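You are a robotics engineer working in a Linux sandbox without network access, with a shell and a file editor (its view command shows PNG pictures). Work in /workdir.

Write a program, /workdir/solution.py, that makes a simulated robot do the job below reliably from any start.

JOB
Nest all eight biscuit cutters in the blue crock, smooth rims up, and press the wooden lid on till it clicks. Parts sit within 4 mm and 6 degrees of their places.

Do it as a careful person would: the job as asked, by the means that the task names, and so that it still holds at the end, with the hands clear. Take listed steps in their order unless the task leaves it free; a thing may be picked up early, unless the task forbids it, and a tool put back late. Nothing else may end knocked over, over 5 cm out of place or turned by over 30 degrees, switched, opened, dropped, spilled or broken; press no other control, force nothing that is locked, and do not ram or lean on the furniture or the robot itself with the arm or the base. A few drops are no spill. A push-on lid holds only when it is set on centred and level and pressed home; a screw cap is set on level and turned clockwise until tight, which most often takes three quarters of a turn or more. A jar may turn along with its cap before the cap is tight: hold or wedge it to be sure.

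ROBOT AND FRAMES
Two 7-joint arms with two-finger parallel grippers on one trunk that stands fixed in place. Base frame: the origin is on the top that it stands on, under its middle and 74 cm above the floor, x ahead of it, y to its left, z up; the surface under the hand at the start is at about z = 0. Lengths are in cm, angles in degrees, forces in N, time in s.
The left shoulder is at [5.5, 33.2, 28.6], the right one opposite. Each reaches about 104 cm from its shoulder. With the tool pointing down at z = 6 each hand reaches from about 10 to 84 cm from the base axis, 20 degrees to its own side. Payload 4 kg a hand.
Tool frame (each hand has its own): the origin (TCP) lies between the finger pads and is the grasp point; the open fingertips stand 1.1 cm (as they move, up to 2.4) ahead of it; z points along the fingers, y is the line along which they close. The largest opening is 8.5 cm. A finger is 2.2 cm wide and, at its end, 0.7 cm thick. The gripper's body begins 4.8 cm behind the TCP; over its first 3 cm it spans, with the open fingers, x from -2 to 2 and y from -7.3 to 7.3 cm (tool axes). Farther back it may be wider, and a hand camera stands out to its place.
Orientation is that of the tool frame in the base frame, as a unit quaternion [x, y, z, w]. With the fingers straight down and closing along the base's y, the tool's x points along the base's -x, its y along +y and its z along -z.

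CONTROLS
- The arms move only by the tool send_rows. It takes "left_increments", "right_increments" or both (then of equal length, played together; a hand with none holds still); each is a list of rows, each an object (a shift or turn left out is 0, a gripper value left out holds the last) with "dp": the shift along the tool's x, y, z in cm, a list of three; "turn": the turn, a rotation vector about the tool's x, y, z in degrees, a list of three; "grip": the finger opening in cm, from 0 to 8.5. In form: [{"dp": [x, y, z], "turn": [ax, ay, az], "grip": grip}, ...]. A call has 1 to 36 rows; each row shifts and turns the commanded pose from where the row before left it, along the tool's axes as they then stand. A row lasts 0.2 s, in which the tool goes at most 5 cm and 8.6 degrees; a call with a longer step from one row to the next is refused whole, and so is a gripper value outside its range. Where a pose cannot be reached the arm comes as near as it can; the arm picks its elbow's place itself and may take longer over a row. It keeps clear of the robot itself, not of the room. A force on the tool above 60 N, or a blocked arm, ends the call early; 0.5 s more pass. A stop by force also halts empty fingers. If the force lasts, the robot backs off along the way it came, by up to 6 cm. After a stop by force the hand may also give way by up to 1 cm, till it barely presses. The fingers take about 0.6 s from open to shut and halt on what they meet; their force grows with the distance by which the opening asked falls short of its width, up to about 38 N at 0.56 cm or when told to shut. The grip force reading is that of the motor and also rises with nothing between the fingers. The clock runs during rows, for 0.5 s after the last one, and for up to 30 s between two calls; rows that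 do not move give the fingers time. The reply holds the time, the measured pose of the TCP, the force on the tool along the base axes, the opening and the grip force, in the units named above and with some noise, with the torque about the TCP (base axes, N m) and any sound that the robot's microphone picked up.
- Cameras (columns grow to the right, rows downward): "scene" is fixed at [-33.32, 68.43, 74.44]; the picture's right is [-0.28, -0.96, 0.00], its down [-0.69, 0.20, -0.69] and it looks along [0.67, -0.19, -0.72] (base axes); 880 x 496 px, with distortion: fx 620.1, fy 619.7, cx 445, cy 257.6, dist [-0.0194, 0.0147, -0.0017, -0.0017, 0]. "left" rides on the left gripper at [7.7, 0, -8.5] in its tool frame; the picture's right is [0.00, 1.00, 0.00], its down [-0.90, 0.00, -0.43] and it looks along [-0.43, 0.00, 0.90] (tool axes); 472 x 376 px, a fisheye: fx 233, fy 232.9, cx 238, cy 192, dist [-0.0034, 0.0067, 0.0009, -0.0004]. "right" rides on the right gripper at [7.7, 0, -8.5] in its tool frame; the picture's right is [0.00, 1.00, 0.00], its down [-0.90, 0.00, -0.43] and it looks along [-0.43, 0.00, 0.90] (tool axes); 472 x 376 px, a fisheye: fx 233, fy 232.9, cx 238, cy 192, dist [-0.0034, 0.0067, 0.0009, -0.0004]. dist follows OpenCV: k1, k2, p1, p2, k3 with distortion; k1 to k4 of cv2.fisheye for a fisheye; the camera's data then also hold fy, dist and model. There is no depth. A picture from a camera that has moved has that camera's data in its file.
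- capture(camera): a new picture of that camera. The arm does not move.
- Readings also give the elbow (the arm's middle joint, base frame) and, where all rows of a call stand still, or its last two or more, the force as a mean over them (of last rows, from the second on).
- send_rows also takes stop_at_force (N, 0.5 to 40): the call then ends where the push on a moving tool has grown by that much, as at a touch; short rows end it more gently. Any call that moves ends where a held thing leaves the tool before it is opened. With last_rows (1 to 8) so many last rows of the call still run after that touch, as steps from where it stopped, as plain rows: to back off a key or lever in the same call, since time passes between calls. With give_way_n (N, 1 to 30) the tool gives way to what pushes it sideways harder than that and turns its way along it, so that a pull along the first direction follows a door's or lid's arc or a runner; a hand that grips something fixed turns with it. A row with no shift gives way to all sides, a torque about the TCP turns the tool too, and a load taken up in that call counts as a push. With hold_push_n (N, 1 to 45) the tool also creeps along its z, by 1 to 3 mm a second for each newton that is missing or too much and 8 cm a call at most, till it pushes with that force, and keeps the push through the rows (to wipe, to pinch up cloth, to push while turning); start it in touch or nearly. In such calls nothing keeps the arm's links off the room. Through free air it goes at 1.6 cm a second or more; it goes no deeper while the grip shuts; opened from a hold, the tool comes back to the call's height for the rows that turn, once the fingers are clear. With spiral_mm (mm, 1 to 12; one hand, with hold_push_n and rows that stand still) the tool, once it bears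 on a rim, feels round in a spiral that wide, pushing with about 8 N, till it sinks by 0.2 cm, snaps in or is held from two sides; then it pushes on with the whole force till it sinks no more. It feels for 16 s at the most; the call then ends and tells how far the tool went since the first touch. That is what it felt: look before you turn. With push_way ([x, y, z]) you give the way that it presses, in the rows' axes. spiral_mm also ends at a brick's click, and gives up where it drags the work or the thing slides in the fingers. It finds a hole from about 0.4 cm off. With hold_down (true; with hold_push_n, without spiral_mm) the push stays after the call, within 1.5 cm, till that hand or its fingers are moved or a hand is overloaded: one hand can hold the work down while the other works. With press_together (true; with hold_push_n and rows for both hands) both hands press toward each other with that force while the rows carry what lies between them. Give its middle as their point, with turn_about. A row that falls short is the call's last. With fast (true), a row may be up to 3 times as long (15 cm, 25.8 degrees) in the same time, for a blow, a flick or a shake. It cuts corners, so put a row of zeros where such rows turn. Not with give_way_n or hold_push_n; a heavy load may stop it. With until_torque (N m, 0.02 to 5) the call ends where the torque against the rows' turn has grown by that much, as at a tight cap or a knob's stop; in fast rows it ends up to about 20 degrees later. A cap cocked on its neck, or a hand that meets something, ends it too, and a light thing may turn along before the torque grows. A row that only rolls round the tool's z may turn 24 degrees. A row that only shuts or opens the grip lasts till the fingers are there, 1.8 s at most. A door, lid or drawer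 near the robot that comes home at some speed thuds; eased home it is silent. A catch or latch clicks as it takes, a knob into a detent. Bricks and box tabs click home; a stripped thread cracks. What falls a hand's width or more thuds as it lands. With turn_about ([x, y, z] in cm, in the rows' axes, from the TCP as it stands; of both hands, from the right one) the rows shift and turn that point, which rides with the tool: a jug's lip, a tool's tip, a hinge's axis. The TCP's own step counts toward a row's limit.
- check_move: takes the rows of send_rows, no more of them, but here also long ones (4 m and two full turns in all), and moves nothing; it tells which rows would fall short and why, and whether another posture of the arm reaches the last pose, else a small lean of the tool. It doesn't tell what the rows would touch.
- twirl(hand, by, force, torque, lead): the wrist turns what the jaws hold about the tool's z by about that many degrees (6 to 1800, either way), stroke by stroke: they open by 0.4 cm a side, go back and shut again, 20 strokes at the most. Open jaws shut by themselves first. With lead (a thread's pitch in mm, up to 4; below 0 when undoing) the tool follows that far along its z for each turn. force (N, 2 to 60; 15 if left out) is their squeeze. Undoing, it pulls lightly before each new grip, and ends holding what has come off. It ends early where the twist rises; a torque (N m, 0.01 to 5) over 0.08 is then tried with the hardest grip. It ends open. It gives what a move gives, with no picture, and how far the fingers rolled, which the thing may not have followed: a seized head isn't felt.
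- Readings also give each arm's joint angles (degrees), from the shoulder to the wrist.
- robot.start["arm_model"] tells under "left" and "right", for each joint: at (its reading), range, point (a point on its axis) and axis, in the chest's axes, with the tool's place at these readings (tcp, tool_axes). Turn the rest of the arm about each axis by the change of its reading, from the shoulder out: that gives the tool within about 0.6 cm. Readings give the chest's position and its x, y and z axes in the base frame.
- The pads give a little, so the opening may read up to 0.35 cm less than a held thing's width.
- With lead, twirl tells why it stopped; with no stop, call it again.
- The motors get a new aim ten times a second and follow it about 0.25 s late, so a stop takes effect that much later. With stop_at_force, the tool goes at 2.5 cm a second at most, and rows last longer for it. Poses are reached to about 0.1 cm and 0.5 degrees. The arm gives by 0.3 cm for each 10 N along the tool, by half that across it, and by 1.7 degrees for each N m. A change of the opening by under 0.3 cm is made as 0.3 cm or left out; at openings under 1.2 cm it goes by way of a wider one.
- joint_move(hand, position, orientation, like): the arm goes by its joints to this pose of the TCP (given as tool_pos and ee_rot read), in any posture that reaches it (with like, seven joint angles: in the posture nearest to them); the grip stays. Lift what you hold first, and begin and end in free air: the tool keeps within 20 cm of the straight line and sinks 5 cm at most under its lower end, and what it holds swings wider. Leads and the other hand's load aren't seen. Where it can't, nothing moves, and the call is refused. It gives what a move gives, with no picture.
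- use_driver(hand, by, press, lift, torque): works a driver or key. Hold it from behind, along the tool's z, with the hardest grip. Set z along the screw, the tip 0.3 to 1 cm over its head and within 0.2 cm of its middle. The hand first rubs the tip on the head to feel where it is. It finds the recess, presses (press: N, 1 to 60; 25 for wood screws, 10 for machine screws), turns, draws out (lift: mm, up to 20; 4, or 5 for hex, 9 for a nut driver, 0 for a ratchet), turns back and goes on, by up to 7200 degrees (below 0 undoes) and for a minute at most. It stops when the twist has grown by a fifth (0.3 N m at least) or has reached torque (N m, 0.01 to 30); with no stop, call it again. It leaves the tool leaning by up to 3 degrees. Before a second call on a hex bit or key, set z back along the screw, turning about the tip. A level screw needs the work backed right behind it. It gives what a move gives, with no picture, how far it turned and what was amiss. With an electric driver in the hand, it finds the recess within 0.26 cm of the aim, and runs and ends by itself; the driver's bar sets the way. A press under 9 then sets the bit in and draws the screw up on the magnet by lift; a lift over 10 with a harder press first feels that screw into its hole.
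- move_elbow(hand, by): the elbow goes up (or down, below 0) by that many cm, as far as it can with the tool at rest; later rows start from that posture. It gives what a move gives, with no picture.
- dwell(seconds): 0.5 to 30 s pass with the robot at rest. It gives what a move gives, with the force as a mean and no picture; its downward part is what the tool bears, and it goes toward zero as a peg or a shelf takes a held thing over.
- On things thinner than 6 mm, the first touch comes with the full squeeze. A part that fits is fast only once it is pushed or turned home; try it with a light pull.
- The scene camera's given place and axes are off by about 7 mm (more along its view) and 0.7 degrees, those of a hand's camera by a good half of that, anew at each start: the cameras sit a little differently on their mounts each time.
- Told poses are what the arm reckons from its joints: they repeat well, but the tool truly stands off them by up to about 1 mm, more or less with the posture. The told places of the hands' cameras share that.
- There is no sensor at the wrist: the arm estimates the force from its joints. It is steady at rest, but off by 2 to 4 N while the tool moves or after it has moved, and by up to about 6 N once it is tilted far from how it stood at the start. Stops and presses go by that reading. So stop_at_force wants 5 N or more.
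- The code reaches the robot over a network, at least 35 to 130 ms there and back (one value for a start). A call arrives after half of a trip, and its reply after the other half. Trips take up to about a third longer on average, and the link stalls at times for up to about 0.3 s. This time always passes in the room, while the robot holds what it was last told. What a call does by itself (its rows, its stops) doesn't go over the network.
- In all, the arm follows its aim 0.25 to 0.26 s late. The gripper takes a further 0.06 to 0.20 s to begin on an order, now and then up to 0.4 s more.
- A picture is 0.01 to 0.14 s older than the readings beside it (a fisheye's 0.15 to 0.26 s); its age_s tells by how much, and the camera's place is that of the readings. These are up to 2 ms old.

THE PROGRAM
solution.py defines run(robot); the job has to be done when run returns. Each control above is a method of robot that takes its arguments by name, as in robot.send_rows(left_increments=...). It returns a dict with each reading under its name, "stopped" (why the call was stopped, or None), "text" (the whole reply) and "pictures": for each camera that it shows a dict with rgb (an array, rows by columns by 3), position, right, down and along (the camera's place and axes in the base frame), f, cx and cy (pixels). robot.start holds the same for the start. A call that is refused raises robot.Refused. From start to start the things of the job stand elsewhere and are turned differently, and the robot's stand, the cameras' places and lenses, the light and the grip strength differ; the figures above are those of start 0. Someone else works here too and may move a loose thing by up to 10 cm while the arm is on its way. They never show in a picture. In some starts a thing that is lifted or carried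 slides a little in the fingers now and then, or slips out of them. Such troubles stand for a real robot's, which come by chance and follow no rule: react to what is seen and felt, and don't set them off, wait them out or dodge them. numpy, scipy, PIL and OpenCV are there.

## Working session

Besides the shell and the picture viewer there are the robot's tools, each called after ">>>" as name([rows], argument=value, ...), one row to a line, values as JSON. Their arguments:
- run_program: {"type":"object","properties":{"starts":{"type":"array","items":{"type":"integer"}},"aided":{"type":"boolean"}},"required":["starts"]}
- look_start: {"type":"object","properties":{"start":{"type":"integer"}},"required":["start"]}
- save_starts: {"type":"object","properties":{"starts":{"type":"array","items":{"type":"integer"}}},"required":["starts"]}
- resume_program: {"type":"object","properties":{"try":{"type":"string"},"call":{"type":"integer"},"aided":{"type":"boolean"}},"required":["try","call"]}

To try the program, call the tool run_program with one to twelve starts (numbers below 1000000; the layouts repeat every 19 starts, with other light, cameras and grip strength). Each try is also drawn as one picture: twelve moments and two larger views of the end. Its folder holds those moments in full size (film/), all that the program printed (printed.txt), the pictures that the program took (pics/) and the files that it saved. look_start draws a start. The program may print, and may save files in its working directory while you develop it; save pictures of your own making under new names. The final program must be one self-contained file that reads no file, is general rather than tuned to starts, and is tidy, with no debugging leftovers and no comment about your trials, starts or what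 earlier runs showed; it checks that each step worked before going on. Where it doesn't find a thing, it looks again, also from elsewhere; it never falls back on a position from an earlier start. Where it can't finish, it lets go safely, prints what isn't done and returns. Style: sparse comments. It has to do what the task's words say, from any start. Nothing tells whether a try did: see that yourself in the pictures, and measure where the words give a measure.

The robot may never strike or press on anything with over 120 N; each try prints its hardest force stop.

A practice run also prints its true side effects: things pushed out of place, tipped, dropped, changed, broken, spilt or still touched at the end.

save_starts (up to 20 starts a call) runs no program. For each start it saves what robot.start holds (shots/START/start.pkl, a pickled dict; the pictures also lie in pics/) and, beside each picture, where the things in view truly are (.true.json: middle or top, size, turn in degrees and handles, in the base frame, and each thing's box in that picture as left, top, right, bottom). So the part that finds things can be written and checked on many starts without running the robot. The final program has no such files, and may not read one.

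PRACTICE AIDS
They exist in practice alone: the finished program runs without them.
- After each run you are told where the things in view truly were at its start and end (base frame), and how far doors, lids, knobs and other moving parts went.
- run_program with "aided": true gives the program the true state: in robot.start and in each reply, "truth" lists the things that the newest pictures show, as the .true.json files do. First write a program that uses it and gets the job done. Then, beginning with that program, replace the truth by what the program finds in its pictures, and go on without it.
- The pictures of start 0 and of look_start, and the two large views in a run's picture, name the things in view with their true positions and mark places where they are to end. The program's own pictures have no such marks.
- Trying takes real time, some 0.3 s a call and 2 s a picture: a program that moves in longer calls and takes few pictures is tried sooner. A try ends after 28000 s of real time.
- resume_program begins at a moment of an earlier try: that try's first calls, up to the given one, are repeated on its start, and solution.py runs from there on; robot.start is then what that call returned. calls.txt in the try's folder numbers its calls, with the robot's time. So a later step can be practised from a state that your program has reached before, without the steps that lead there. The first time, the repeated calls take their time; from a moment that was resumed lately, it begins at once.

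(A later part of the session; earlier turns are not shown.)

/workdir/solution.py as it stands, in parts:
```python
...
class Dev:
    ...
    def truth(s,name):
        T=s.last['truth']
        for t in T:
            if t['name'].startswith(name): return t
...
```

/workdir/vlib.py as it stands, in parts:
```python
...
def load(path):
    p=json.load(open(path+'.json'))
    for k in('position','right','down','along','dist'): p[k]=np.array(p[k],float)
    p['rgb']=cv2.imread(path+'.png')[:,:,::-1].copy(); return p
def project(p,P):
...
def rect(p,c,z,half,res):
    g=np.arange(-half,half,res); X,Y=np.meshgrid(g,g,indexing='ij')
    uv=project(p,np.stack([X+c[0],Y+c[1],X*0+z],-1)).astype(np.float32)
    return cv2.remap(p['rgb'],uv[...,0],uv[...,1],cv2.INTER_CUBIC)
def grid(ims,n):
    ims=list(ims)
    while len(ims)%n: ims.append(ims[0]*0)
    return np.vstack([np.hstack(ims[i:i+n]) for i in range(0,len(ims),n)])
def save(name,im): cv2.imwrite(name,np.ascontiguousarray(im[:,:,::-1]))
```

View /workdir/v/a.png

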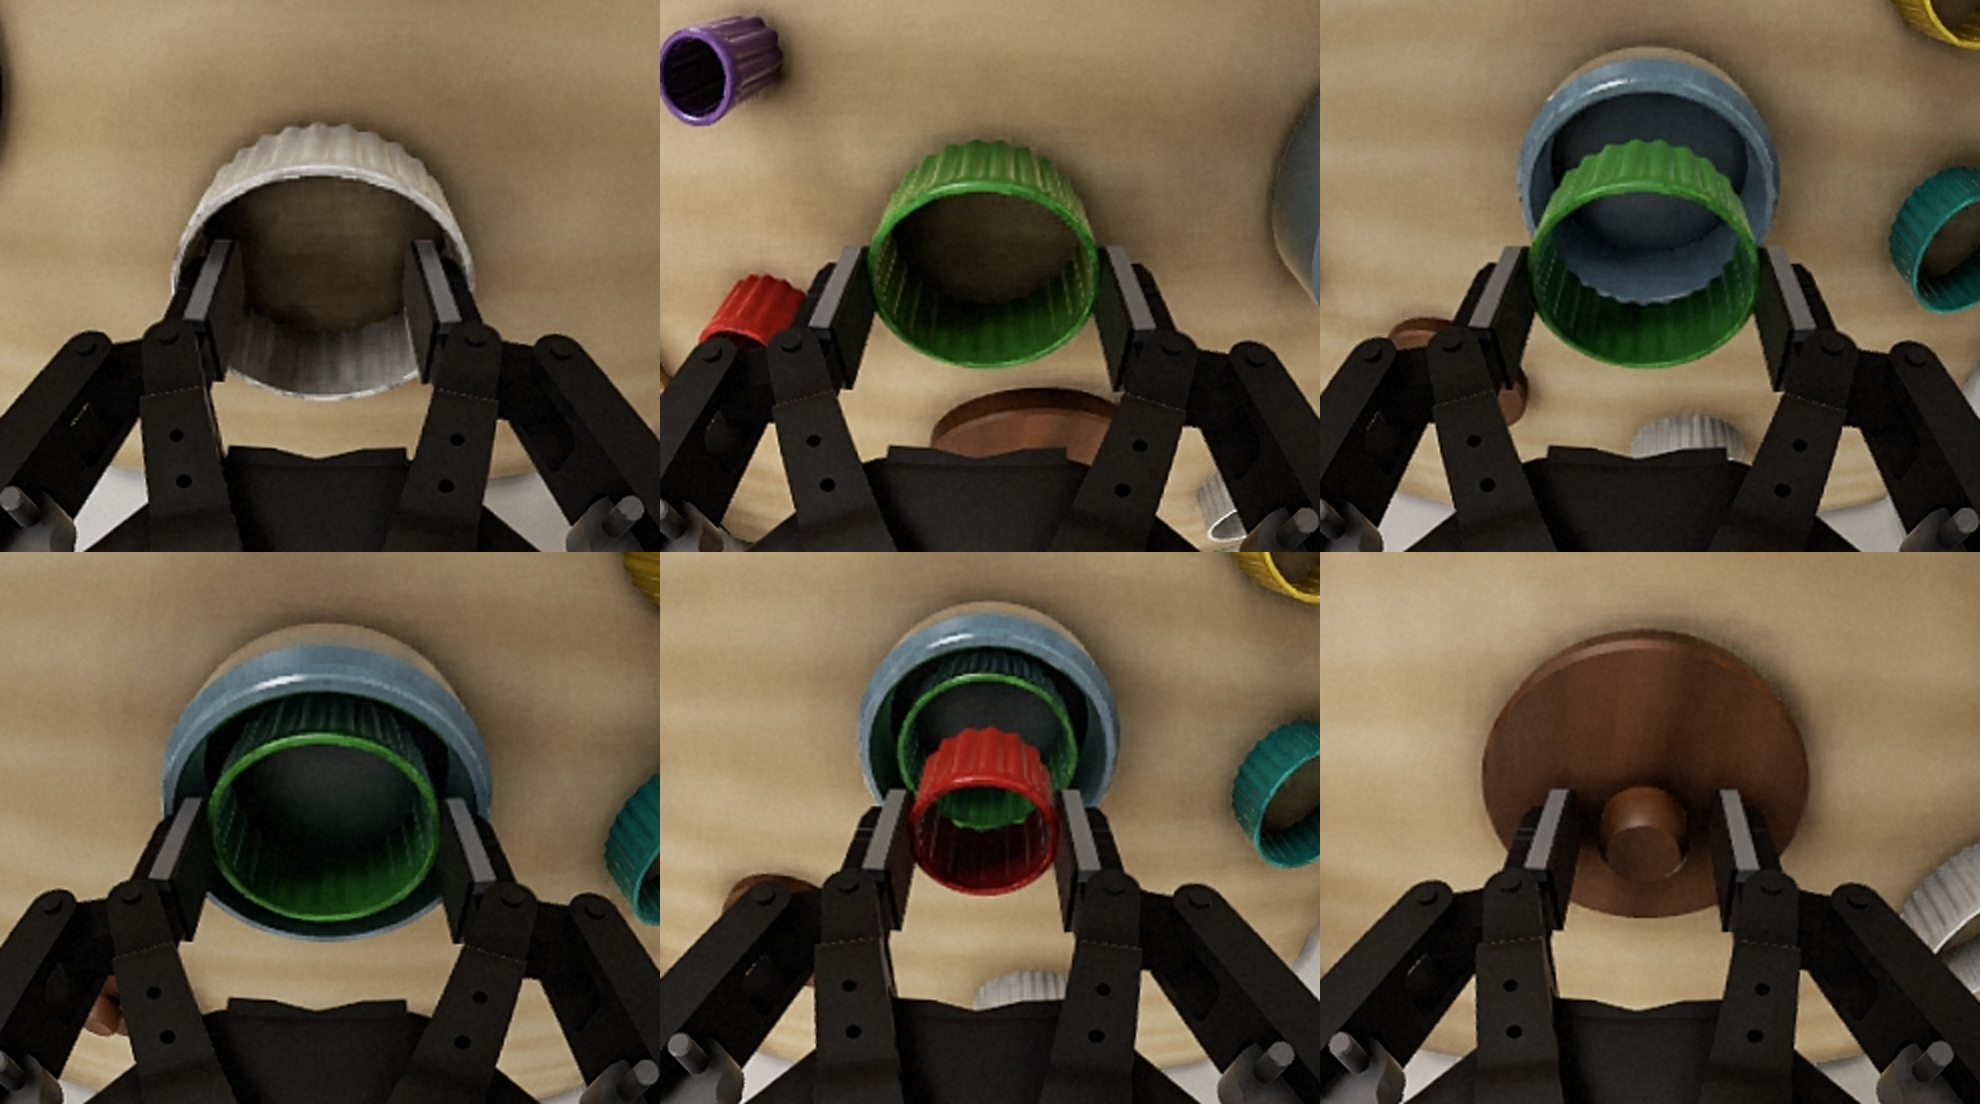

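```bash
cd /workdir; python3 -c "
from vlib import *
import pickle
ims=[]
def side(p,tcp,ax):
    a=np.arange(-14,14,0.05); b=np.arange(36,-4,-0.05); A,B=np.meshgrid(a,b)
    P=np.stack([A*(ax==0)+tcp[0],A*(ax==1)+tcp[1],B+tcp[2]],-1)
    uv=project(p,P).astype(np.float32); im=cv2.remap(p['rgb'],uv[...,0],uv[...,1],cv2.INTER_CUBIC)
    im=(255*(im/255.)**0.6).astype(np.uint8)
    for k in range(-14,14,2): cv2.line(im,(int((k+14)*20),0),(int((k+14)*20),800),(255,255,0) if k else (255,0,0),1); cv2.putText(im,str(k),(int((k+14)*20),790),0,.4,(0,0,255))
    for k in range(-4,36,4): cv2.line(im,(0,int((36-k)*20)),(560,int((36-k)*20)),(255,255,0),1); cv2.putText(im,str(k),(0,int((36-k)*20)),0,.5,(0,0,255))
    return im
for s,h,ax in ((1,'right',0),(15,'left',0),(0,'left',1)):
    st=pickle.load(open(f'shots/{s}/start.pkl','rb')); ims.append(side(st['pictures']['scene'],st[h+'_tool_pos'],ax))
save('v/a.png',grid(ims,3))
ims=[]
for s in range(19):
    st=pickle.load(open(f'shots/{s}/start.pkl','rb')); p=st['pictures']['left']
    im=rect(p,(35,45),0,45,0.3).copy()
    for k in range(0,91,10): cv2.line(im,(int(k/.3),0),(int(k/.3),10),(255,0,0)); cv2.line(im,(0,int(k/.3)),(10,int(k/.3)),(255,0,0))
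    cv2.putText(im,str(s),(10,40),0,1,(255,0,0),2)
    ims.append(im)
save('v/b.png',grid(ims,5))
"
```

```text
(no output)
```

View /workdir/v/a.png

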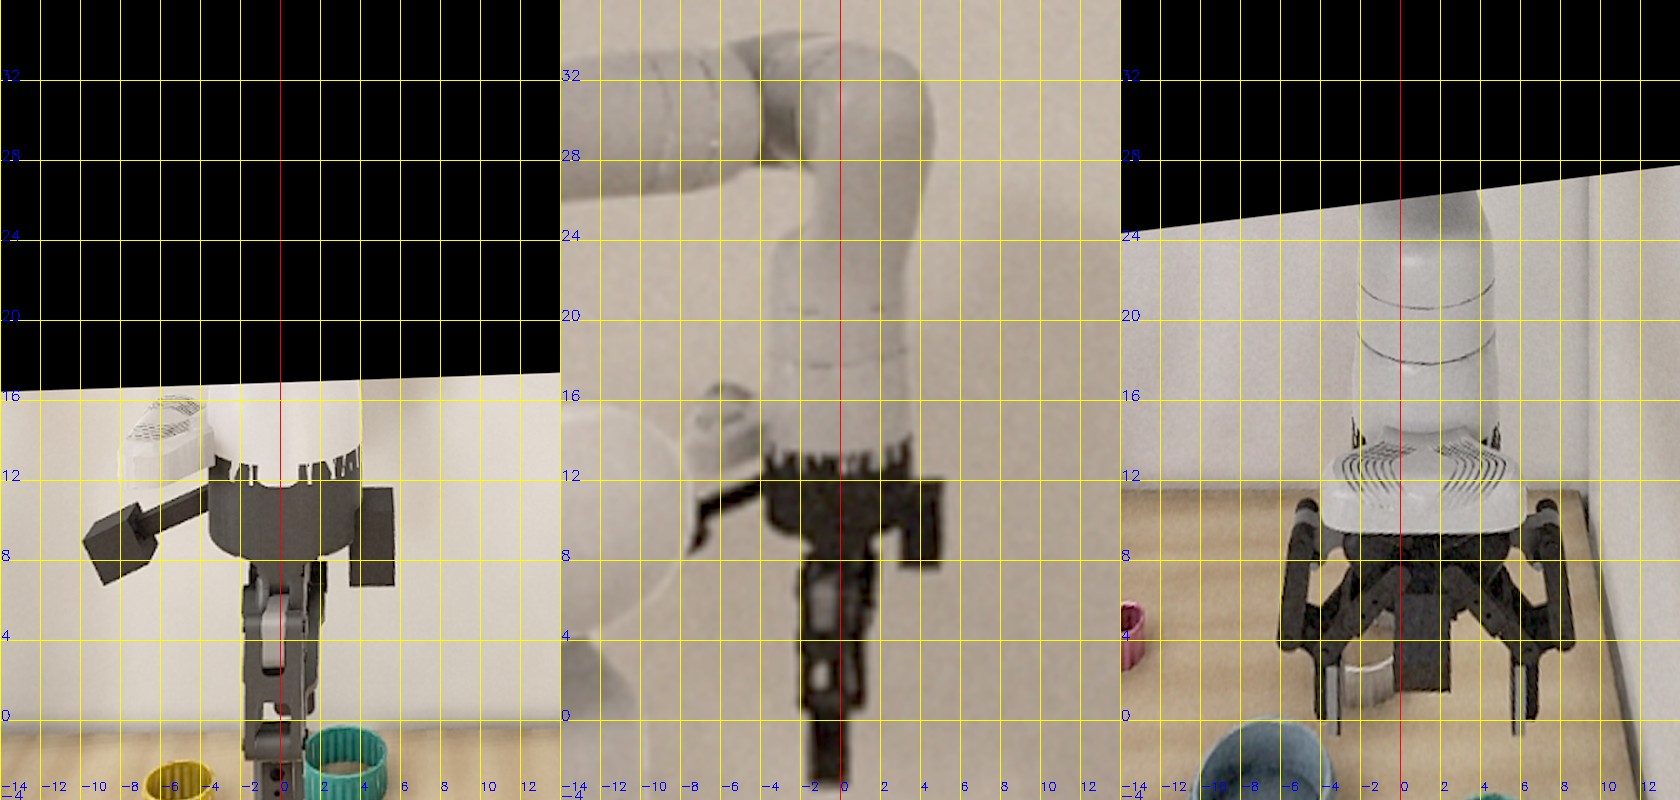

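View /workdir/v/b.png

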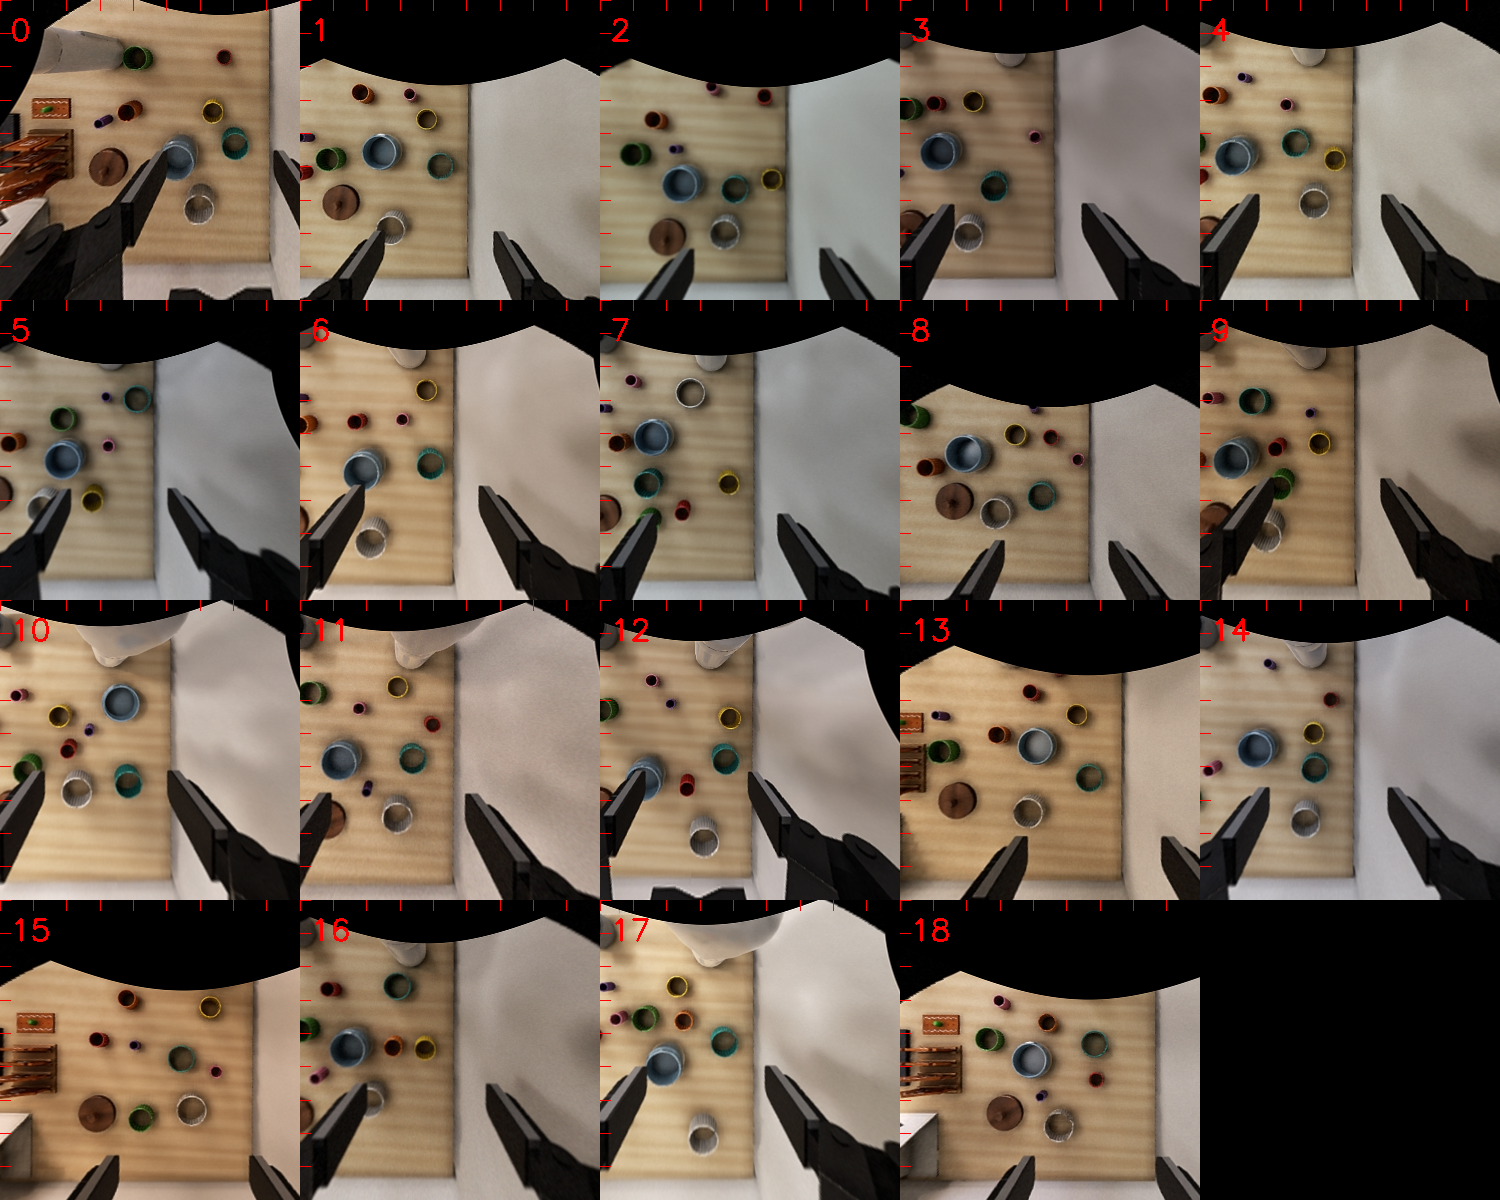

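```bash
mkdir -p /workdir/src; cd /workdir; cat > src/a_head.py <<'E'
"""Nest eight biscuit cutters in a crock and press its lid on. Lengths are in cm, angles in degrees."""
from dataclasses import dataclass, field

import cv2
import numpy as np
from scipy import ndimage
from scipy.optimize import least_squares
from scipy.sparse.csgraph import dijkstra
from scipy.spatial.transform import Rotation

CUTTERS = {'white': 4.12, 'teal': 3.72, 'green': 3.32, 'yellow': 2.92,
           'orange': 2.52, 'red': 2.12, 'pink': 1.72, 'purple': 1.32}
RADIUS = {**CUTTERS, 'crock': 5.2, 'lid': 5.25}
CUTTER_HEIGHT, CROCK_HEIGHT, CROCK_FLOOR, LID_HEIGHT = 3.2, 4.4, 1.0, 3.6
HEIGHT = {**dict.fromkeys(CUTTERS, CUTTER_HEIGHT), 'crock': CROCK_HEIGHT, 'lid': LID_HEIGHT}
KNOB_RADIUS = 1.23
UP = np.array([0.0, 0.0, 1.0])


class Trouble(Exception):
    """A step did not work; the job looks again and retries."""


def unit(v):
    return v / (np.linalg.norm(v, axis=-1, keepdims=True) + 1e-12)


def dot(a, b):
    return (a * b).sum(-1)

E
cat > src/b_plan.py <<'E'

# ---------------------------------------------------------------- arm geometry
# A pose is (x, y, z, yaw, pitch): the fingers always close along a level line.

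SIGN = {'left': 1, 'right': -1}
UPPER_ARM, FOREARM, WRIST_TO_TCP = 42.1, 31.4, 31.0
MAX_OPENING = 8.5


def shoulder(side):
    return np.array([6.0, 33.0 * SIGN[side], 28.6])


def tool_axes(pose):
    yaw, pitch = np.radians(pose[..., 3]), np.radians(pose[..., 4])
    cy, sy, cp, sp = np.cos(yaw), np.sin(yaw), np.cos(pitch), np.sin(pitch)
    return np.stack([np.stack([-cp * cy, -cp * sy, sp], -1), np.stack([-sy, cy, 0 * cy], -1),
                     np.stack([-sp * cy, -sp * sy, -cp], -1)], -1)


def raised(pose, dz):
    return pose + np.array([0, 0, dz, 0, 0])


def pose_at(side, point, in_tool, yaw, pitch):
    """Poses that bring the tool point in_tool to the base point."""
    yaw, pitch = np.broadcast_arrays(np.asarray(yaw, float), np.asarray(pitch, float))
    pose = np.zeros(yaw.shape + (5,))
    pose[..., 3], pose[..., 4] = yaw, pitch
    pose[..., :3] = point - np.einsum('...ij,...j->...i', tool_axes(pose), np.asarray(in_tool, float))
    return unwound(side, pose)


def unwound(side, pose):
    """The same poses, with the yaw counted from the middle of the wrist's range."""
    pose = np.array(pose, float)
    pose[..., 3] = (pose[..., 3] + 180) % 360 - 180
    joints, _, wrist = posture(side, pose)
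    middle = 180 - joints[..., 0] - joints[..., 6]
    pose[..., 3] += 360 * np.round((middle - pose[..., 3]) / 360)
    return pose


def posture(side, pose):
    """Joint angles (in the left arm's senses), elbow and wrist with the elbow straight up."""
    axes = tool_axes(pose)
    along = axes[..., 2]
    wrist = pose[..., :3] - WRIST_TO_TCP * along
    reach = wrist - shoulder(side)
    span = np.linalg.norm(reach, axis=-1)
    out = unit(reach * [1, 1, 0])
    bend = np.arccos(np.clip((span ** 2 - UPPER_ARM ** 2 - FOREARM ** 2) / (2 * UPPER_ARM * FOREARM), -1, 1))
    lift = np.arcsin(reach[..., 2] / span) + np.arctan2(FOREARM * np.sin(bend), UPPER_ARM + FOREARM * np.cos(bend))
    elbow = shoulder(side) + UPPER_ARM * (np.cos(lift)[..., None] * out + np.sin(lift)[..., None] * UP)
    fore = unit(wrist - elbow)
    normal, hinge = np.cross(UP, out), unit(np.cross(fore, along))
    joints = np.stack([-np.arctan2(out[..., 1], out[..., 0]), np.pi / 2 - lift, 0 * lift, bend,
                       np.arctan2(dot(np.cross(normal, hinge), fore), dot(normal, hinge)),
                       np.arccos(np.clip(dot(fore, along), -1, 1)),
                       np.arctan2(dot(np.cross(-hinge, axes[..., 1]), along), dot(-hinge, axes[..., 1]))], -1)
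    return np.degrees(joints), elbow, wrist


def joint_slack(joints):
    """Degrees left before a joint limit or a singular posture is too near."""
    return np.min([joints[..., 3] - 24, 2 * (139 - joints[..., 3]), 95 - abs(joints[..., 4]),
                   joints[..., 5] - 16, 104 - joints[..., 5], 145 - abs(joints[..., 6]),
                   110 - abs(joints[..., 0])], axis=0)


def fingertip(width):
    """How far the fingertips stand ahead of the TCP at this opening."""
    return np.sqrt(5.72 ** 2 - (width / 2 - 0.49) ** 2) - 3.26


def hand_balls(width):
    """The hand's outline in the tool frame, as rows of x, y, z and radius."""
    half, tip = width / 2, fingertip(width)
    side = [(x, half + y, tip - back, 0) for x in (-1.1, 0, 1.1)
            for y, back in ((0, 0), (0.75, 0), (1.1, 1), (1.5, 2), (0, 2))]
    side += [(x, half + y, tip - 3.3, 0) for x in (-2, 0, 2) for y in (1.5, 3.1)]
    side += [(0, half + 1.4, tip - 5.2, 2), (0, 5, -6.5, 2.1), (0, 4.6, -8, 2.1), (0, 1.5, -6.8, 2.1),
             (-5.7, 2.2, -7, 0), (-5.7, 2.2, -12.5, 0), (-3.5, 2.2, -7, 0),
             (6.2, 2.8, -14.5, 2.3), (10.2, 1.6, -9.3, 0), (8.8, 1.6, -7, 0), (6.2, 1.6, -8.2, 0), (7.5, 1.6, -11.2, 0)]
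    middle = [(0, 0, -z, 4.0) for z in (11, 14, 18, 22)] + [(0, 0, -27, 5.2), (0, 0, -WRIST_TO_TCP, 6.0), (-5.7, 0, -7, 0)]
    return np.array(side + [(x, -y, z, r) for x, y, z, r in side] + middle, float)


def segment_distance(points, a, b):
    t = np.clip(dot(points - a, b - a) / dot(b - a, b - a), 0, 1)
    return np.linalg.norm(points - a - t[..., None] * (b - a), axis=-1)


MAP_ORIGIN, MAP_SHAPE = np.array([-10.0, -45.0]), (90, 140)


@dataclass
class Room:
    """What the arms have to keep clear of."""
    far_wall: float = 65.0
    left_wall: float = 44.0
    clutter: np.ndarray = field(default_factory=lambda: np.zeros(MAP_SHAPE))
    cylinders: dict = field(default_factory=dict)
    limbs: dict = field(default_factory=dict)

    def clutter_height(self, points):
        cell = np.clip(np.round(points[..., :2] - MAP_ORIGIN).astype(int), 0, np.array(MAP_SHAPE) - 1)
        return self.clutter[cell[..., 0], cell[..., 1]]

    def margins(self, side, poses, balls, skip=()):
        """Clearance (cm) and joint slack (degrees) of each pose."""
        joints, elbow, wrist = posture(side, poses)
        hand = poses[:, None, :3] + np.einsum('nij,kj->nki', tool_axes(poses), balls[:, :3])
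        share = np.linspace(0, 0.8, 5)[None, :, None]
        links = np.concatenate([elbow[:, None] * (1 - share) + wrist[:, None] * share,
                                elbow[:, None] * (1 - share[:, 1:4]) + shoulder(side) * share[:, 1:4]], 1)
        points = np.concatenate([hand, links], 1)
        radii = np.concatenate([balls[:, 3], [7.5, 6.5, 5.5, 5, 5, 6, 5.5, 5.5]])
        gaps = np.minimum(self.far_wall - points[..., 0], self.left_wall - points[..., 1])
        for a, b, r in self.limbs.get('left' if side == 'right' else 'right', ()):
            gaps = np.minimum(gaps, segment_distance(points, a, b) - r)
        gaps -= radii
        near = np.minimum(hand[..., 2] + 0.5, hand[..., 2] - self.clutter_height(hand) + 0.5)
        fixed = [(0, 0, 8.0, 11.0), (0, 0, 4.0, 200.0)]
        for s in SIGN:
            fixed.append((*shoulder(s)[:2], 5.0, 36.0))
            near = np.minimum(near, np.linalg.norm(hand - shoulder(s), axis=-1) - 7.5)
        for x, y, r, top in fixed + [c for name, c in self.cylinders.items() if name not in skip]:
            near = np.minimum(near, np.maximum(np.hypot(hand[..., 0] - x, hand[..., 1] - y) - r, hand[..., 2] - top))
        return np.minimum(gaps.min(1), (near - balls[:, 3]).min(1)), joint_slack(joints)

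    def route(self, side, start, goal, balls, skip=()):
        """Waypoints of a clear way from start to goal, found on a random road map."""
        weights = np.array([1, 1, 1.5, 0.1, 0.25])
        gap, slack = self.margins(side, np.array([start, goal]), balls, skip)

        def free(poses):
            nearest_end = np.stack([np.linalg.norm((poses - end) * weights, axis=1) for end in (start, goal)], 1)
            g, s = self.margins(side, poses, balls, skip)
            return ((g >= np.minimum(0.9, (gap - 0.15 + 0.1 * nearest_end).min(1)))
                    & (s >= np.minimum(0, (slack - 2 + 0.2 * nearest_end).min(1))))

        def edge_free(a, b):
            return free(np.linspace(a, b, int(np.linalg.norm((b - a) * weights) / 0.8) + 2)).all()

        if edge_free(start, goal):
            return [goal]
        rng = np.random.default_rng(0)
        for spread in (0.5, 1.0, 2.0):
            share = rng.uniform(-0.2, 1.2, (1500, 1)).clip(0, 1)
            share = np.where(rng.random((1500, 5)) < 0.5, share, rng.random((1500, 5)).round())
            nodes = start + share * (goal - start) + rng.normal(size=(1500, 5)) * spread * np.array([9, 9, 5, 35, 12])
            nodes[:, 2] = np.maximum(nodes[:, 2], min(start[2], goal[2]))
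            nodes[:, 4] = nodes[:, 4].clip(min(start[4], goal[4], -25), max(start[4], goal[4], 30))
            nodes = np.vstack([start, goal, nodes[free(nodes)][:130]])
            lengths = np.linalg.norm((nodes[:, None] - nodes) * weights, axis=-1) + 3
            passed = set()
            for _ in range(500):
                cost, before = dijkstra(lengths ** 1.15, indices=1, return_predecessors=True)
                if not np.isfinite(cost[0]):
                    break
                way = [0]
                while way[-1] != 1:
                    way.append(before[way[-1]])
                for i, j in zip(way, way[1:]):
                    if (i, j) not in passed and not edge_free(nodes[i], nodes[j]):
                        lengths[i, j] = lengths[j, i] = 0
                        break
                    passed.add((i, j))
                else:
                    return list(nodes[way[1:]])
        raise Trouble(f'no clear way for the {side} arm')

E
cat > layouts.py <<'E'
import json,pickle,numpy as np
def layout(s):
    T={}
    for c in ['scene','left','right']:
        for t in json.load(open(f'/workdir/shots/{s}/pics/000_{c}.true.json'))['things']: T.setdefault(t['name'],t)
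    out={}
    for n,t in T.items():
        k=n.split()[0]
        if 'cutter' in n: out[k]=np.array(t['centre'][:2])
        if 'crock' in n: out['crock']=np.array(t['centre'][:2])
        if 'wooden lid' in n: out['lid']=np.array(t['centre'][:2])
    g=[t for n,t in T.items() if 'holder' in n or 'gable' in n][0]
    out['kit']=np.array([40.5 if s else 35.5,g['centre'][1]])
    return out
def start(s): return pickle.load(open(f'/workdir/shots/{s}/start.pkl','rb'))
E
cat > t_kin.py <<'E'
exec(open('src/a_head.py').read()+open('src/b_plan.py').read())
from layouts import *
np.set_printoptions(precision=1,suppress=True,linewidth=200)
import pickle
for s in (0,1,3,7,11):
    st=start(s)
    for h in SIGN:
        print(s,h,st[h+'_joint angles'],posture(h,np.array([*st[h+'_tool_pos'],0,0]))[0]*[SIGN[h],1,SIGN[h],1,SIGN[h],1,SIGN[h]])
print(posture('right',np.array([45.5,12.4,7,0,-30]))[0])
YAW,PIT=np.meshgrid(np.arange(0,360,10.),[0,10,-10,20,-20,30,-28,40])
YAW,PIT=YAW.ravel(),PIT.ravel()
for s in range(19):
    L=layout(s); k=L.pop('kit'); room=Room(k[0]+32.5,k[1]+64.8)
    gx,gy=np.meshgrid(np.arange(MAP_SHAPE[0])+MAP_ORIGIN[0],np.arange(MAP_SHAPE[1])+MAP_ORIGIN[1],indexing='ij')
    room.clutter[(abs(gx-k[0])<8.5)&(gy<k[1]+8)]=10; room.clutter[(gx>k[0]+12)&(gy<k[1]+1)]=28
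    room.cylinders={n:(*p,RADIUS[n],HEIGHT[n]) for n,p in L.items()}
    line=f'{s}:'
    for n,p in L.items():
        w=min(8.5,2*RADIUS[n]+1.2) if n in CUTTERS else 4 if n=='lid' else 8.5
        res=[]
        for h in SIGN:
            top=3.2 if n!='crock' else 6
            P=pose_at(h,np.array([*p,top]),[0,0,fingertip(w)-1.3],YAW,PIT)
            m=[room.margins(h,raised(P,dz),hand_balls(w),(n,)) for dz in(0,2.5,5.5)]
            g=np.min([a for a,b in m],0); sl=np.min([b for a,b in m],0)
            ok=(g>1.0)&(sl>0)
            res.append(','.join(str(int(x)) for x in list(dict.fromkeys(PIT[ok]))[:2 if n!='crock' else 9]) if not(ok&(PIT==0)).any() or n=='crock' else '0')
        if res[0]!='0' or n=='crock': line+=f' {n}[L {res[0]}|R {res[1]}]'
    print(line)
E
python3 t_kin.py
```

```text
0 left [-68.6, 7.7, 4.6, 104.7, -0.6, 67.7, -106.6] [ -72.5    7.8    0.   104.6   -0.    67.6 -107.5]
0 right [46.5, 23.4, -0.6, 85.5, 0.3, 71.0, 132.9] [ 47.1  23.4  -0.   85.4  -0.   71.2 132.9]
1 left [6.8, 5.4, 26.5, 99.9, -2.4, 75.3, -159.7] [ -16.9    5.6    0.    99.2   -0.    75.2 -163.1]
1 right [48.7, 25.0, -0.4, 80.6, 0.2, 74.4, 131.0] [ 49.   25.   -0.   80.6  -0.   74.4 131. ]
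3 left [-90.4, -23.5, -56.4, 107.2, -19.5, 86.4, -142.5] [  -3.3   -8.6    0.   108.4    0.    80.2 -176.7]
3 right [42.9, 20.5, -3.4, 84.4, 1.3, 75.2, 133.6] [ 45.4  20.4  -0.   84.5  -0.   75.1 134.6]
7 left [-95.6, -26.6, -58.5, 105.6, -22.4, 89.2, -139.5] [  -1.4   -7.7    0.   106.9   -0.    80.8 -178.6]
7 right [53.1, 24.4, 5.4, 67.3, -2.2, 88.3, 131.8] [ 50.1  24.6  -0.   67.1   0.   88.4 129.9]
11 left [-77.5, -35.8, -39.8, 114.4, -22.1, 94.3, -138.2] [ 12.1 -18.    0.  115.3  -0.   82.6 167.9]
11 right [48.4, 21.9, 1.1, 73.1, -0.4, 85.0, 132.7] [ 47.8  21.9  -0.   73.1  -0.   84.9 132.2]
[-62.1  46.7   0.   92.  -48.2  36.4 -79.4]
0: crock[L 0,10,-10,20,-20,-28|R ] green[L |R ] orange[L -20,-28|R 10,-10] purple[L -20,-28|R 0]
1: crock[L 0,10,-10,20,-20,-28|R 0,10,-10,20,-20,30,-28,40] yellow[L -20,-28|R 10,-10] orange[L -20,-28|R 0] pink[L |R -10,20]
2: crock[L 0,10,-10,20,-20,30,-28|R 0,10,-10,20,-20,30,-28,40] yellow[L -20,-28|R ] orange[L -10,-20|R 0] red[L -28|R 30,-28] pink[L |R -10,-20]
3: crock[L 0,10,-10,20,-20,-28|R 0,10,-10,20,-20,30,-28,40] yellow[L -20,-28|R 0] red[L 10,-10|R 0] pink[L -10,-20|R -20,30]
4: crock[L 0,10,-10,20,-20,-28|R 0,10,-10,20,-20,30,-28,40] teal[L 10,-10|R 0] yellow[L -10,-20|R -20,30] orange[L 10,-10|R 0] pink[L -20,-28|R 0] purple[L -20,-28|R 0]
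5: crock[L 0,10,-10,20,-20,-28|R 0,10,-10,20,-20,30,-28,40] teal[L |R -20,30] green[L -10,-20|R 0] pink[L 10,-10|R 0] purple[L -28|R 10,-10]
6: crock[L 0,10,-10,20,-20,-28|R 0,10,-10,20,-20,30,-28,40] teal[L -10,-20|R -20,30] yellow[L |R -10,-20] red[L -10,-20|R 0] pink[L -20,-28|R 0]
7: crock[L 0,10,-10,-20,-28|R 0,10,-10,20,-20,30,-28,40] white[L |R -10,20] pink[L -10,-20|R 0]
8: crock[L 0,10,-10,20,-20,-28|R 0,10,-10,20,-20,30,-28,40] yellow[L -10,-20|R 10,-10] red[L 10,-10|R 20,30] pink[L -20,-28|R 40] purple[L -20,-28|R 10,-10]
9: crock[L 0,10,-10,20,-20,-28|R 0,10,-10,20,-20,30,-28,40] teal[L -20,-28|R 0] yellow[L -10,-20|R 10,-10] red[L 10,-10|R 0] purple[L -20,-28|R 0]
10: crock[L -28|R 0,10,-10,20,-20,30,-28,40] yellow[L -10,-20|R 0] pink[L 10,-10|R 0] purple[L -10,-20|R 0]
11: crock[L 0,10,-10,20,-20,-28|R 0,10,-10,20,-20,30,-28,40] teal[L 10,-10|R 10,-10] green[L 10,-10|R 0] yellow[L |R -10,-20] red[L -20,-28|R -10,20] pink[L -10,-20|R 0]
12: crock[L 0,10,-10,20,-20,30,-28|R 0,10,-10,20,-20,30,-28,40] teal[L -10,-20|R 20,-20] yellow[L -20,-28|R 10,-10] pink[L -20,-28|R 0] purple[L -20,-28|R 0]
13: crock[L 0,10,-10,-20,-28|R 20,-20,30,-28,40] green[L 10,-10|R 10,-10] yellow[L 10,-10|R 40] orange[L -10,-20|R 0] red[L -28|R 10,-10] pink[L -28|R 30,-28] purple[L 10,-10|R 0]
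14: crock[L 0,10,-10,20,-20,-28|R 0,10,-10,20,-20,30,-28,40] yellow[L -10,-20|R 10,-10] red[L -28|R -10,20] purple[L |R -10,20]
15: crock[L 0,10,-10,20,-20,-28|R ] orange[L -28|R 10,-10] red[L 10,-10|R 0] purple[L 10,-10|R 20,-20]
16: crock[L 0,10,-10,20,-20,-28|R 0,10,-10,20,-20,30,-28,40] teal[L |R -10,-20] yellow[L -10,-20|R 10,20] orange[L 10,-10|R 0] red[L -10,-20|R 0]
17: crock[L 0,10,-10,20,-20,-28|R 0,10,-10,20,-20,30,-28,40] teal[L -10,-20|R 10,-10] green[L 10,-10|R 0] yellow[L -28|R 0] orange[L -20,-28|R 0]
18: crock[L 0,10,-10,20,-20,-28|R 20,-20,30,-28,40] green[L 10,-10|R 0] yellow[L -10,-20|R ] orange[L -10,-20|R ] pink[L -28|R 0]
```

```bash
cd /workdir; python3 - <<'E'
s=open('src/b_plan.py').read()
a=s.index('def unwound'); b=s.index('def posture')
s=s[:a]+'''def unwound(side, pose, roll=0.0):
    """The same poses, with whole turns added to the yaw so that the last joint is nearest to roll."""
    pose = np.array(pose, float)
    pose[..., 3] += 360 * np.round((posture(side, pose)[0][..., 6] - roll) / 360)
    return pose


'''+s[b:]
s=s.replace('''    return np.degrees(joints), elbow, wrist
''','''    joints = np.degrees(joints)
    joints[..., 6] += 360 * np.round((180 - joints[..., 0] - pose[..., 3] - joints[..., 6]) / 360)
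    return joints, elbow, wrist
''')
open('src/b_plan.py','w').write(s)
E
cat > src/d_arm.py <<'E'

# ---------------------------------------------------------------- moving one arm

class Arm:
    def __init__(self, robot, side):
        self.robot, self.side = robot, side
        self.read(robot.start)
        self.resync()

    def read(self, reply):
        self.reply = reply
        self.position = np.array(reply[f'{self.side}_tool_pos'])
        self.axes = Rotation.from_quat(reply[f'{self.side}_ee_rot']).as_matrix()
        self.width = reply[f'{self.side}_width']
        self.joints = np.array(reply[f'{self.side}_joint angles'])
        self.joints[::2] *= SIGN[self.side]
        self.elbow = np.array(reply[f'{self.side}_elbow'])
        return reply

    def resync(self):
        """Take the measured pose for the commanded one."""
        self.aim, self.aim_axes = self.position, self.axes
        yaw = np.degrees(np.arctan2(-self.axes[0, 1], self.axes[1, 1]))
        pitch = np.degrees(np.arctan2(self.axes[2, 0], -self.axes[2, 2]))
        self.pose = unwound(self.side, [*self.position, yaw, pitch], self.joints[6])

    def limbs(self):
        wrist = self.position - WRIST_TO_TCP * self.axes[:, 2]
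        return [(shoulder(self.side), self.elbow, 6.5), (self.elbow, wrist, 6.5),
                (wrist, self.position - 7 * self.axes[:, 2], 10.0)]

    def move(self, *waypoints, speed=4.0, grip=None, **options):
        """Goes through the waypoints, easing at each. Returns why it was stopped, or None."""
        poses, last = [], self.pose
        for goal in waypoints:
            change = goal - last
            length = max(np.linalg.norm(change[:3]) / speed, np.hypot(*change[3:]) / 7.5, 0.1)
            count = int(np.ceil(length)) + 2
            steps = np.minimum(np.minimum(np.arange(count) + 1, count - np.arange(count)), 3)
            poses += list(last + np.outer(steps.cumsum() / steps.sum(), change))
            last = goal
        for first in range(0, len(poses), 36):
            rows = []
            for pose in poses[first:first + 36]:
                axes = tool_axes(pose)
                turn = Rotation.from_matrix(self.aim_axes.T @ axes).as_rotvec(degrees=True)
                rows.append({'dp': ((pose[:3] - self.aim) @ self.aim_axes).tolist(), 'turn': turn.tolist()})
                self.pose, self.aim, self.aim_axes = pose, pose[:3], axes
            if grip is not None:
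                rows[0]['grip'] = float(grip)
            stopped = self.send(rows, **options)
            if stopped:
                self.resync()
                return stopped
        return None

    def send(self, rows, **options):
        return self.read(self.robot.send_rows(**{f'{self.side}_increments': rows}, **options))['stopped']

    def grip(self, width):
        self.send([{'grip': float(width)}])
        return self.width

    def picture(self):
        self.read(self.robot.dwell(seconds=0.5))
        return self.robot.capture(camera=self.side)['pictures'][self.side]

E
cat > dev_aided.py <<'E'

import pickle,time
np.set_printoptions(precision=2,suppress=True,linewidth=200)
class Rec:
    def __init__(s,robot):
        s.r=robot; s.start=robot.start; s.Refused=robot.Refused; s.log=[('start',{},robot.start)]; s.truth={}; s.upd(robot.start); s.tag=''
    def upd(s,res):
        for t in res.get('truth',[]):
            n=t['name']; k='crock' if 'crock' in n else 'lid' if 'wooden lid' in n else n.split()[0] if 'cutter' in n else n
            s.truth[k]=t
    def __getattr__(s,name):
        f=getattr(s.r,name)
        def g(**kw):
            res=f(**kw); s.upd(res); s.log.append((name+':'+s.tag,kw,res)); return res
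        return g
    def save(s): pickle.dump(s.log,open('log.pkl','wb'))
YAW,PIT=[a.ravel() for a in np.meshgrid(np.arange(0,360,10.),[0,10,-10,20,-20,30,-28,40,-38,-48])]
def run(robot):
    robot=Rec(robot)
    try: job(robot)
    finally: robot.save()
def job(robot):
    T=robot.truth
    arms={s:Arm(robot,s) for s in SIGN}
    k=[t for n,t in T.items() if 'gable' in n or 'holder' in n][0]['centre'][1]; k=(40.5 if k<15 else 35.5,k)
    room=Room(k[0]+32.5,k[1]+64.8)
    gx,gy=np.meshgrid(np.arange(MAP_SHAPE[0])+MAP_ORIGIN[0],np.arange(MAP_SHAPE[1])+MAP_ORIGIN[1],indexing='ij')
    room.clutter[(abs(gx-k[0])<8.5)&(gy<k[1]+8)]=10; room.clutter[(gx>k[0]+12)&(gy<k[1]+1)]=28
    def upd():
        room.cylinders={n:(*T[n]['centre'][:2],RADIUS[n],HEIGHT[n]) for n in RADIUS if n in T}
        room.limbs={s:a.limbs() for s,a in arms.items()}
    def rep(a,tag,st=None):
        e=a.position-a.aim; rv=Rotation.from_matrix(a.aim_axes.T@a.axes).as_rotvec(degrees=True)
        print(f'{len(robot.log)-1:3d} {a.reply["clock"]:6.1f} {a.side[0]} {tag:10s}',a.pose.round(1),'err',e,rv.round(1),'j',a.joints.round(0),'dj',(a.joints-posture(a.side,a.pose)[0]).round(0)[[0,2,4,6]],'w',a.width,st or '')
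    def travel(a,goal,tag,w=None,skip=(),speed=4.0):
        upd(); way=room.route(a.side,a.pose,goal,hand_balls(max(a.width,w or 0)),skip)
        st=a.move(*way,grip=w,speed=speed); rep(a,tag+str(len(way)),st)
    def pic(a,tag): robot.tag=tag; a.picture(); robot.tag=''
    def park(a):
        if a.side=='left': goal=unwound('left',[52,29,72,175,60])
        else: goal=unwound('right',[33,-33,34,180,0])
        if np.abs(goal-a.pose).max()>1: travel(a,goal,'park',w=3)
    def survey(a):
        for rel in (110,0,-110) if a.joints[6]>0 else (-110,0,110):
            c=np.array([38,14.]) if a.side=='right' else np.array([36,room.left_wall-26])
            p=unwound(a.side,[*c,20,0,0]); p[3]+=posture(a.side,p)[0][6]-rel
            travel(a,p,'survey',w=8.5); pic(a,'survey')
    done=set(); cur=None
    def ok(side,poses,w,skip):
        m=[room.margins(side,P,hand_balls(w),skip) for P in poses]
        g=np.min([a for a,b in m],0); sl=np.min([b for a,b in m],0)
        return 20*np.maximum(2.5-g,0)**2+1000*(g<0.5)+1000*(sl<0)+0.1*np.maximum(15-sl,0)**2
    def look_pose(P,c):
        L=pose_at(side,np.array([*c,4.3]),[6.5,0,7],P[...,3],P[...,4]); L[...,2]=np.maximum(L[...,2],P[...,2]+3); return L
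    for n in list(CUTTERS)+['lid']:
        upd(); room.limbs={}
        r=CUTTERS.get(n,KNOB_RADIUS); w=min(8.5,2*r+1.3); top=HEIGHT[n]; best=None
        depth=(1.4 if n!='lid' else 1.9)
        G=lambda pit:np.stack([0*pit,0*pit,fingertip(2*r)-(depth-1.1*abs(np.sin(np.radians(pit)))*0.8)/np.cos(np.radians(pit))],-1)
        p=T[n]['centre'][:2]; c=T['crock']['centre'][:2]
        ztop=4.4+0.25+depth if n!='lid' else 7.0
        for side in SIGN:
            P=pose_at(side,np.array([*p,top]),G(PIT),YAW,PIT); Q=pose_at(side,np.array([*c,ztop]),G(PIT),YAW,PIT)
            c1=ok(side,[raised(P,d) for d in(0,2.5,5.5)],w,(n,)); c2=ok(side,[Q,raised(Q,3),look_pose(Q,c)],w,(n,'crock',*done))
            C=c1[:,None]+c2[None]+1e4*(PIT[:,None]!=PIT[None])+abs(PIT[:,None])*(1 if n!='lid' else 3)+0.1*abs(P[:,None,3]-Q[None,:,3])+(30*(side!=cur)+0.05*abs(P[:,None,3]-arms[side].pose[3])*(side==cur))
            i,j=np.unravel_index(C.argmin(),C.shape)
            if best is None or C[i,j]<best[0]: best=(C[i,j],side,P[i],Q[j])
        cost,side,P,Q=best; a=arms[side]; print('==',n,round(cost),side,P,Q)
        if cost>1000: continue
        if side!=cur:
            park(arms['left' if side=='right' else 'right'])
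            if side not in done: survey(a); done.add(side)
            cur=side
        travel(a,raised(P,5.5),'hover',w=w); pic(a,'hover '+n)
        P[:2]+=np.array(T[n]['centre'][:2])-p
        rep(a,'near',a.move(raised(P,2.0),speed=2))
        rep(a,'down',a.move(P,speed=0.6,stop_at_force=8))
        a.grip(0); rep(a,'grip'); pic(a,'grasp '+n)
        L=look_pose(Q,c)
        rep(a,'lift',a.move(raised(P,5.5),speed=2))
        travel(a,L,'carry',skip=(n,),speed=3); pic(a,'look '+n); print('   ',T[n]['centre'],T[n]['tilt'],T['crock']['centre'])
        Q[:2]+=np.array(T['crock']['centre'][:2])-c
        E=raised(Q,(1.85 if n!='lid' else 1.5))
        rep(a,'entry',a.move(raised(Q,3),E,speed=2)); pic(a,'entry '+n); print('   ',T[n]['centre'],T[n]['tilt'])
        if n=='lid':
            rep(a,'insert',a.move(raised(Q,-1),speed=0.4,stop_at_force=6)); print('   ',T[n]['centre'],T[n]['tilt'],a.reply['text'].split('\n')[-1]); pic(a,'touch')
            for F in (10,20,30,40):
                a.send([{}]*5,hold_push_n=F); a.resync(); rep(a,'press'); print('   ',F,T[n]['centre'],T[n]['tilt'],a.reply[side+'_mean force'],[(k,v) for k,v in a.reply.items() if not k.startswith(('left','right','chest','text','truth','pict'))])
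        else:
            rep(a,'insert',a.move(Q,speed=0.5,stop_at_force=6))
        a.grip(min(8.5,2*r+0.8)); 
        rep(a,'up',a.move(raised(a.pose,1.5),speed=1)); rep(a,'up',a.move(L,speed=2,grip=8.5)); pic(a,'check '+n)
        print('   ->',T[n]['centre'],T[n]['tilt'],T['crock']['centre']); done.add(n)
    rep(a,'up',a.move(raised(a.pose,8)))
E
cat src/a_head.py src/b_plan.py src/d_arm.py dev_aided.py > solution.py; python3 -c "import solution"
```

```text
(no output)
```

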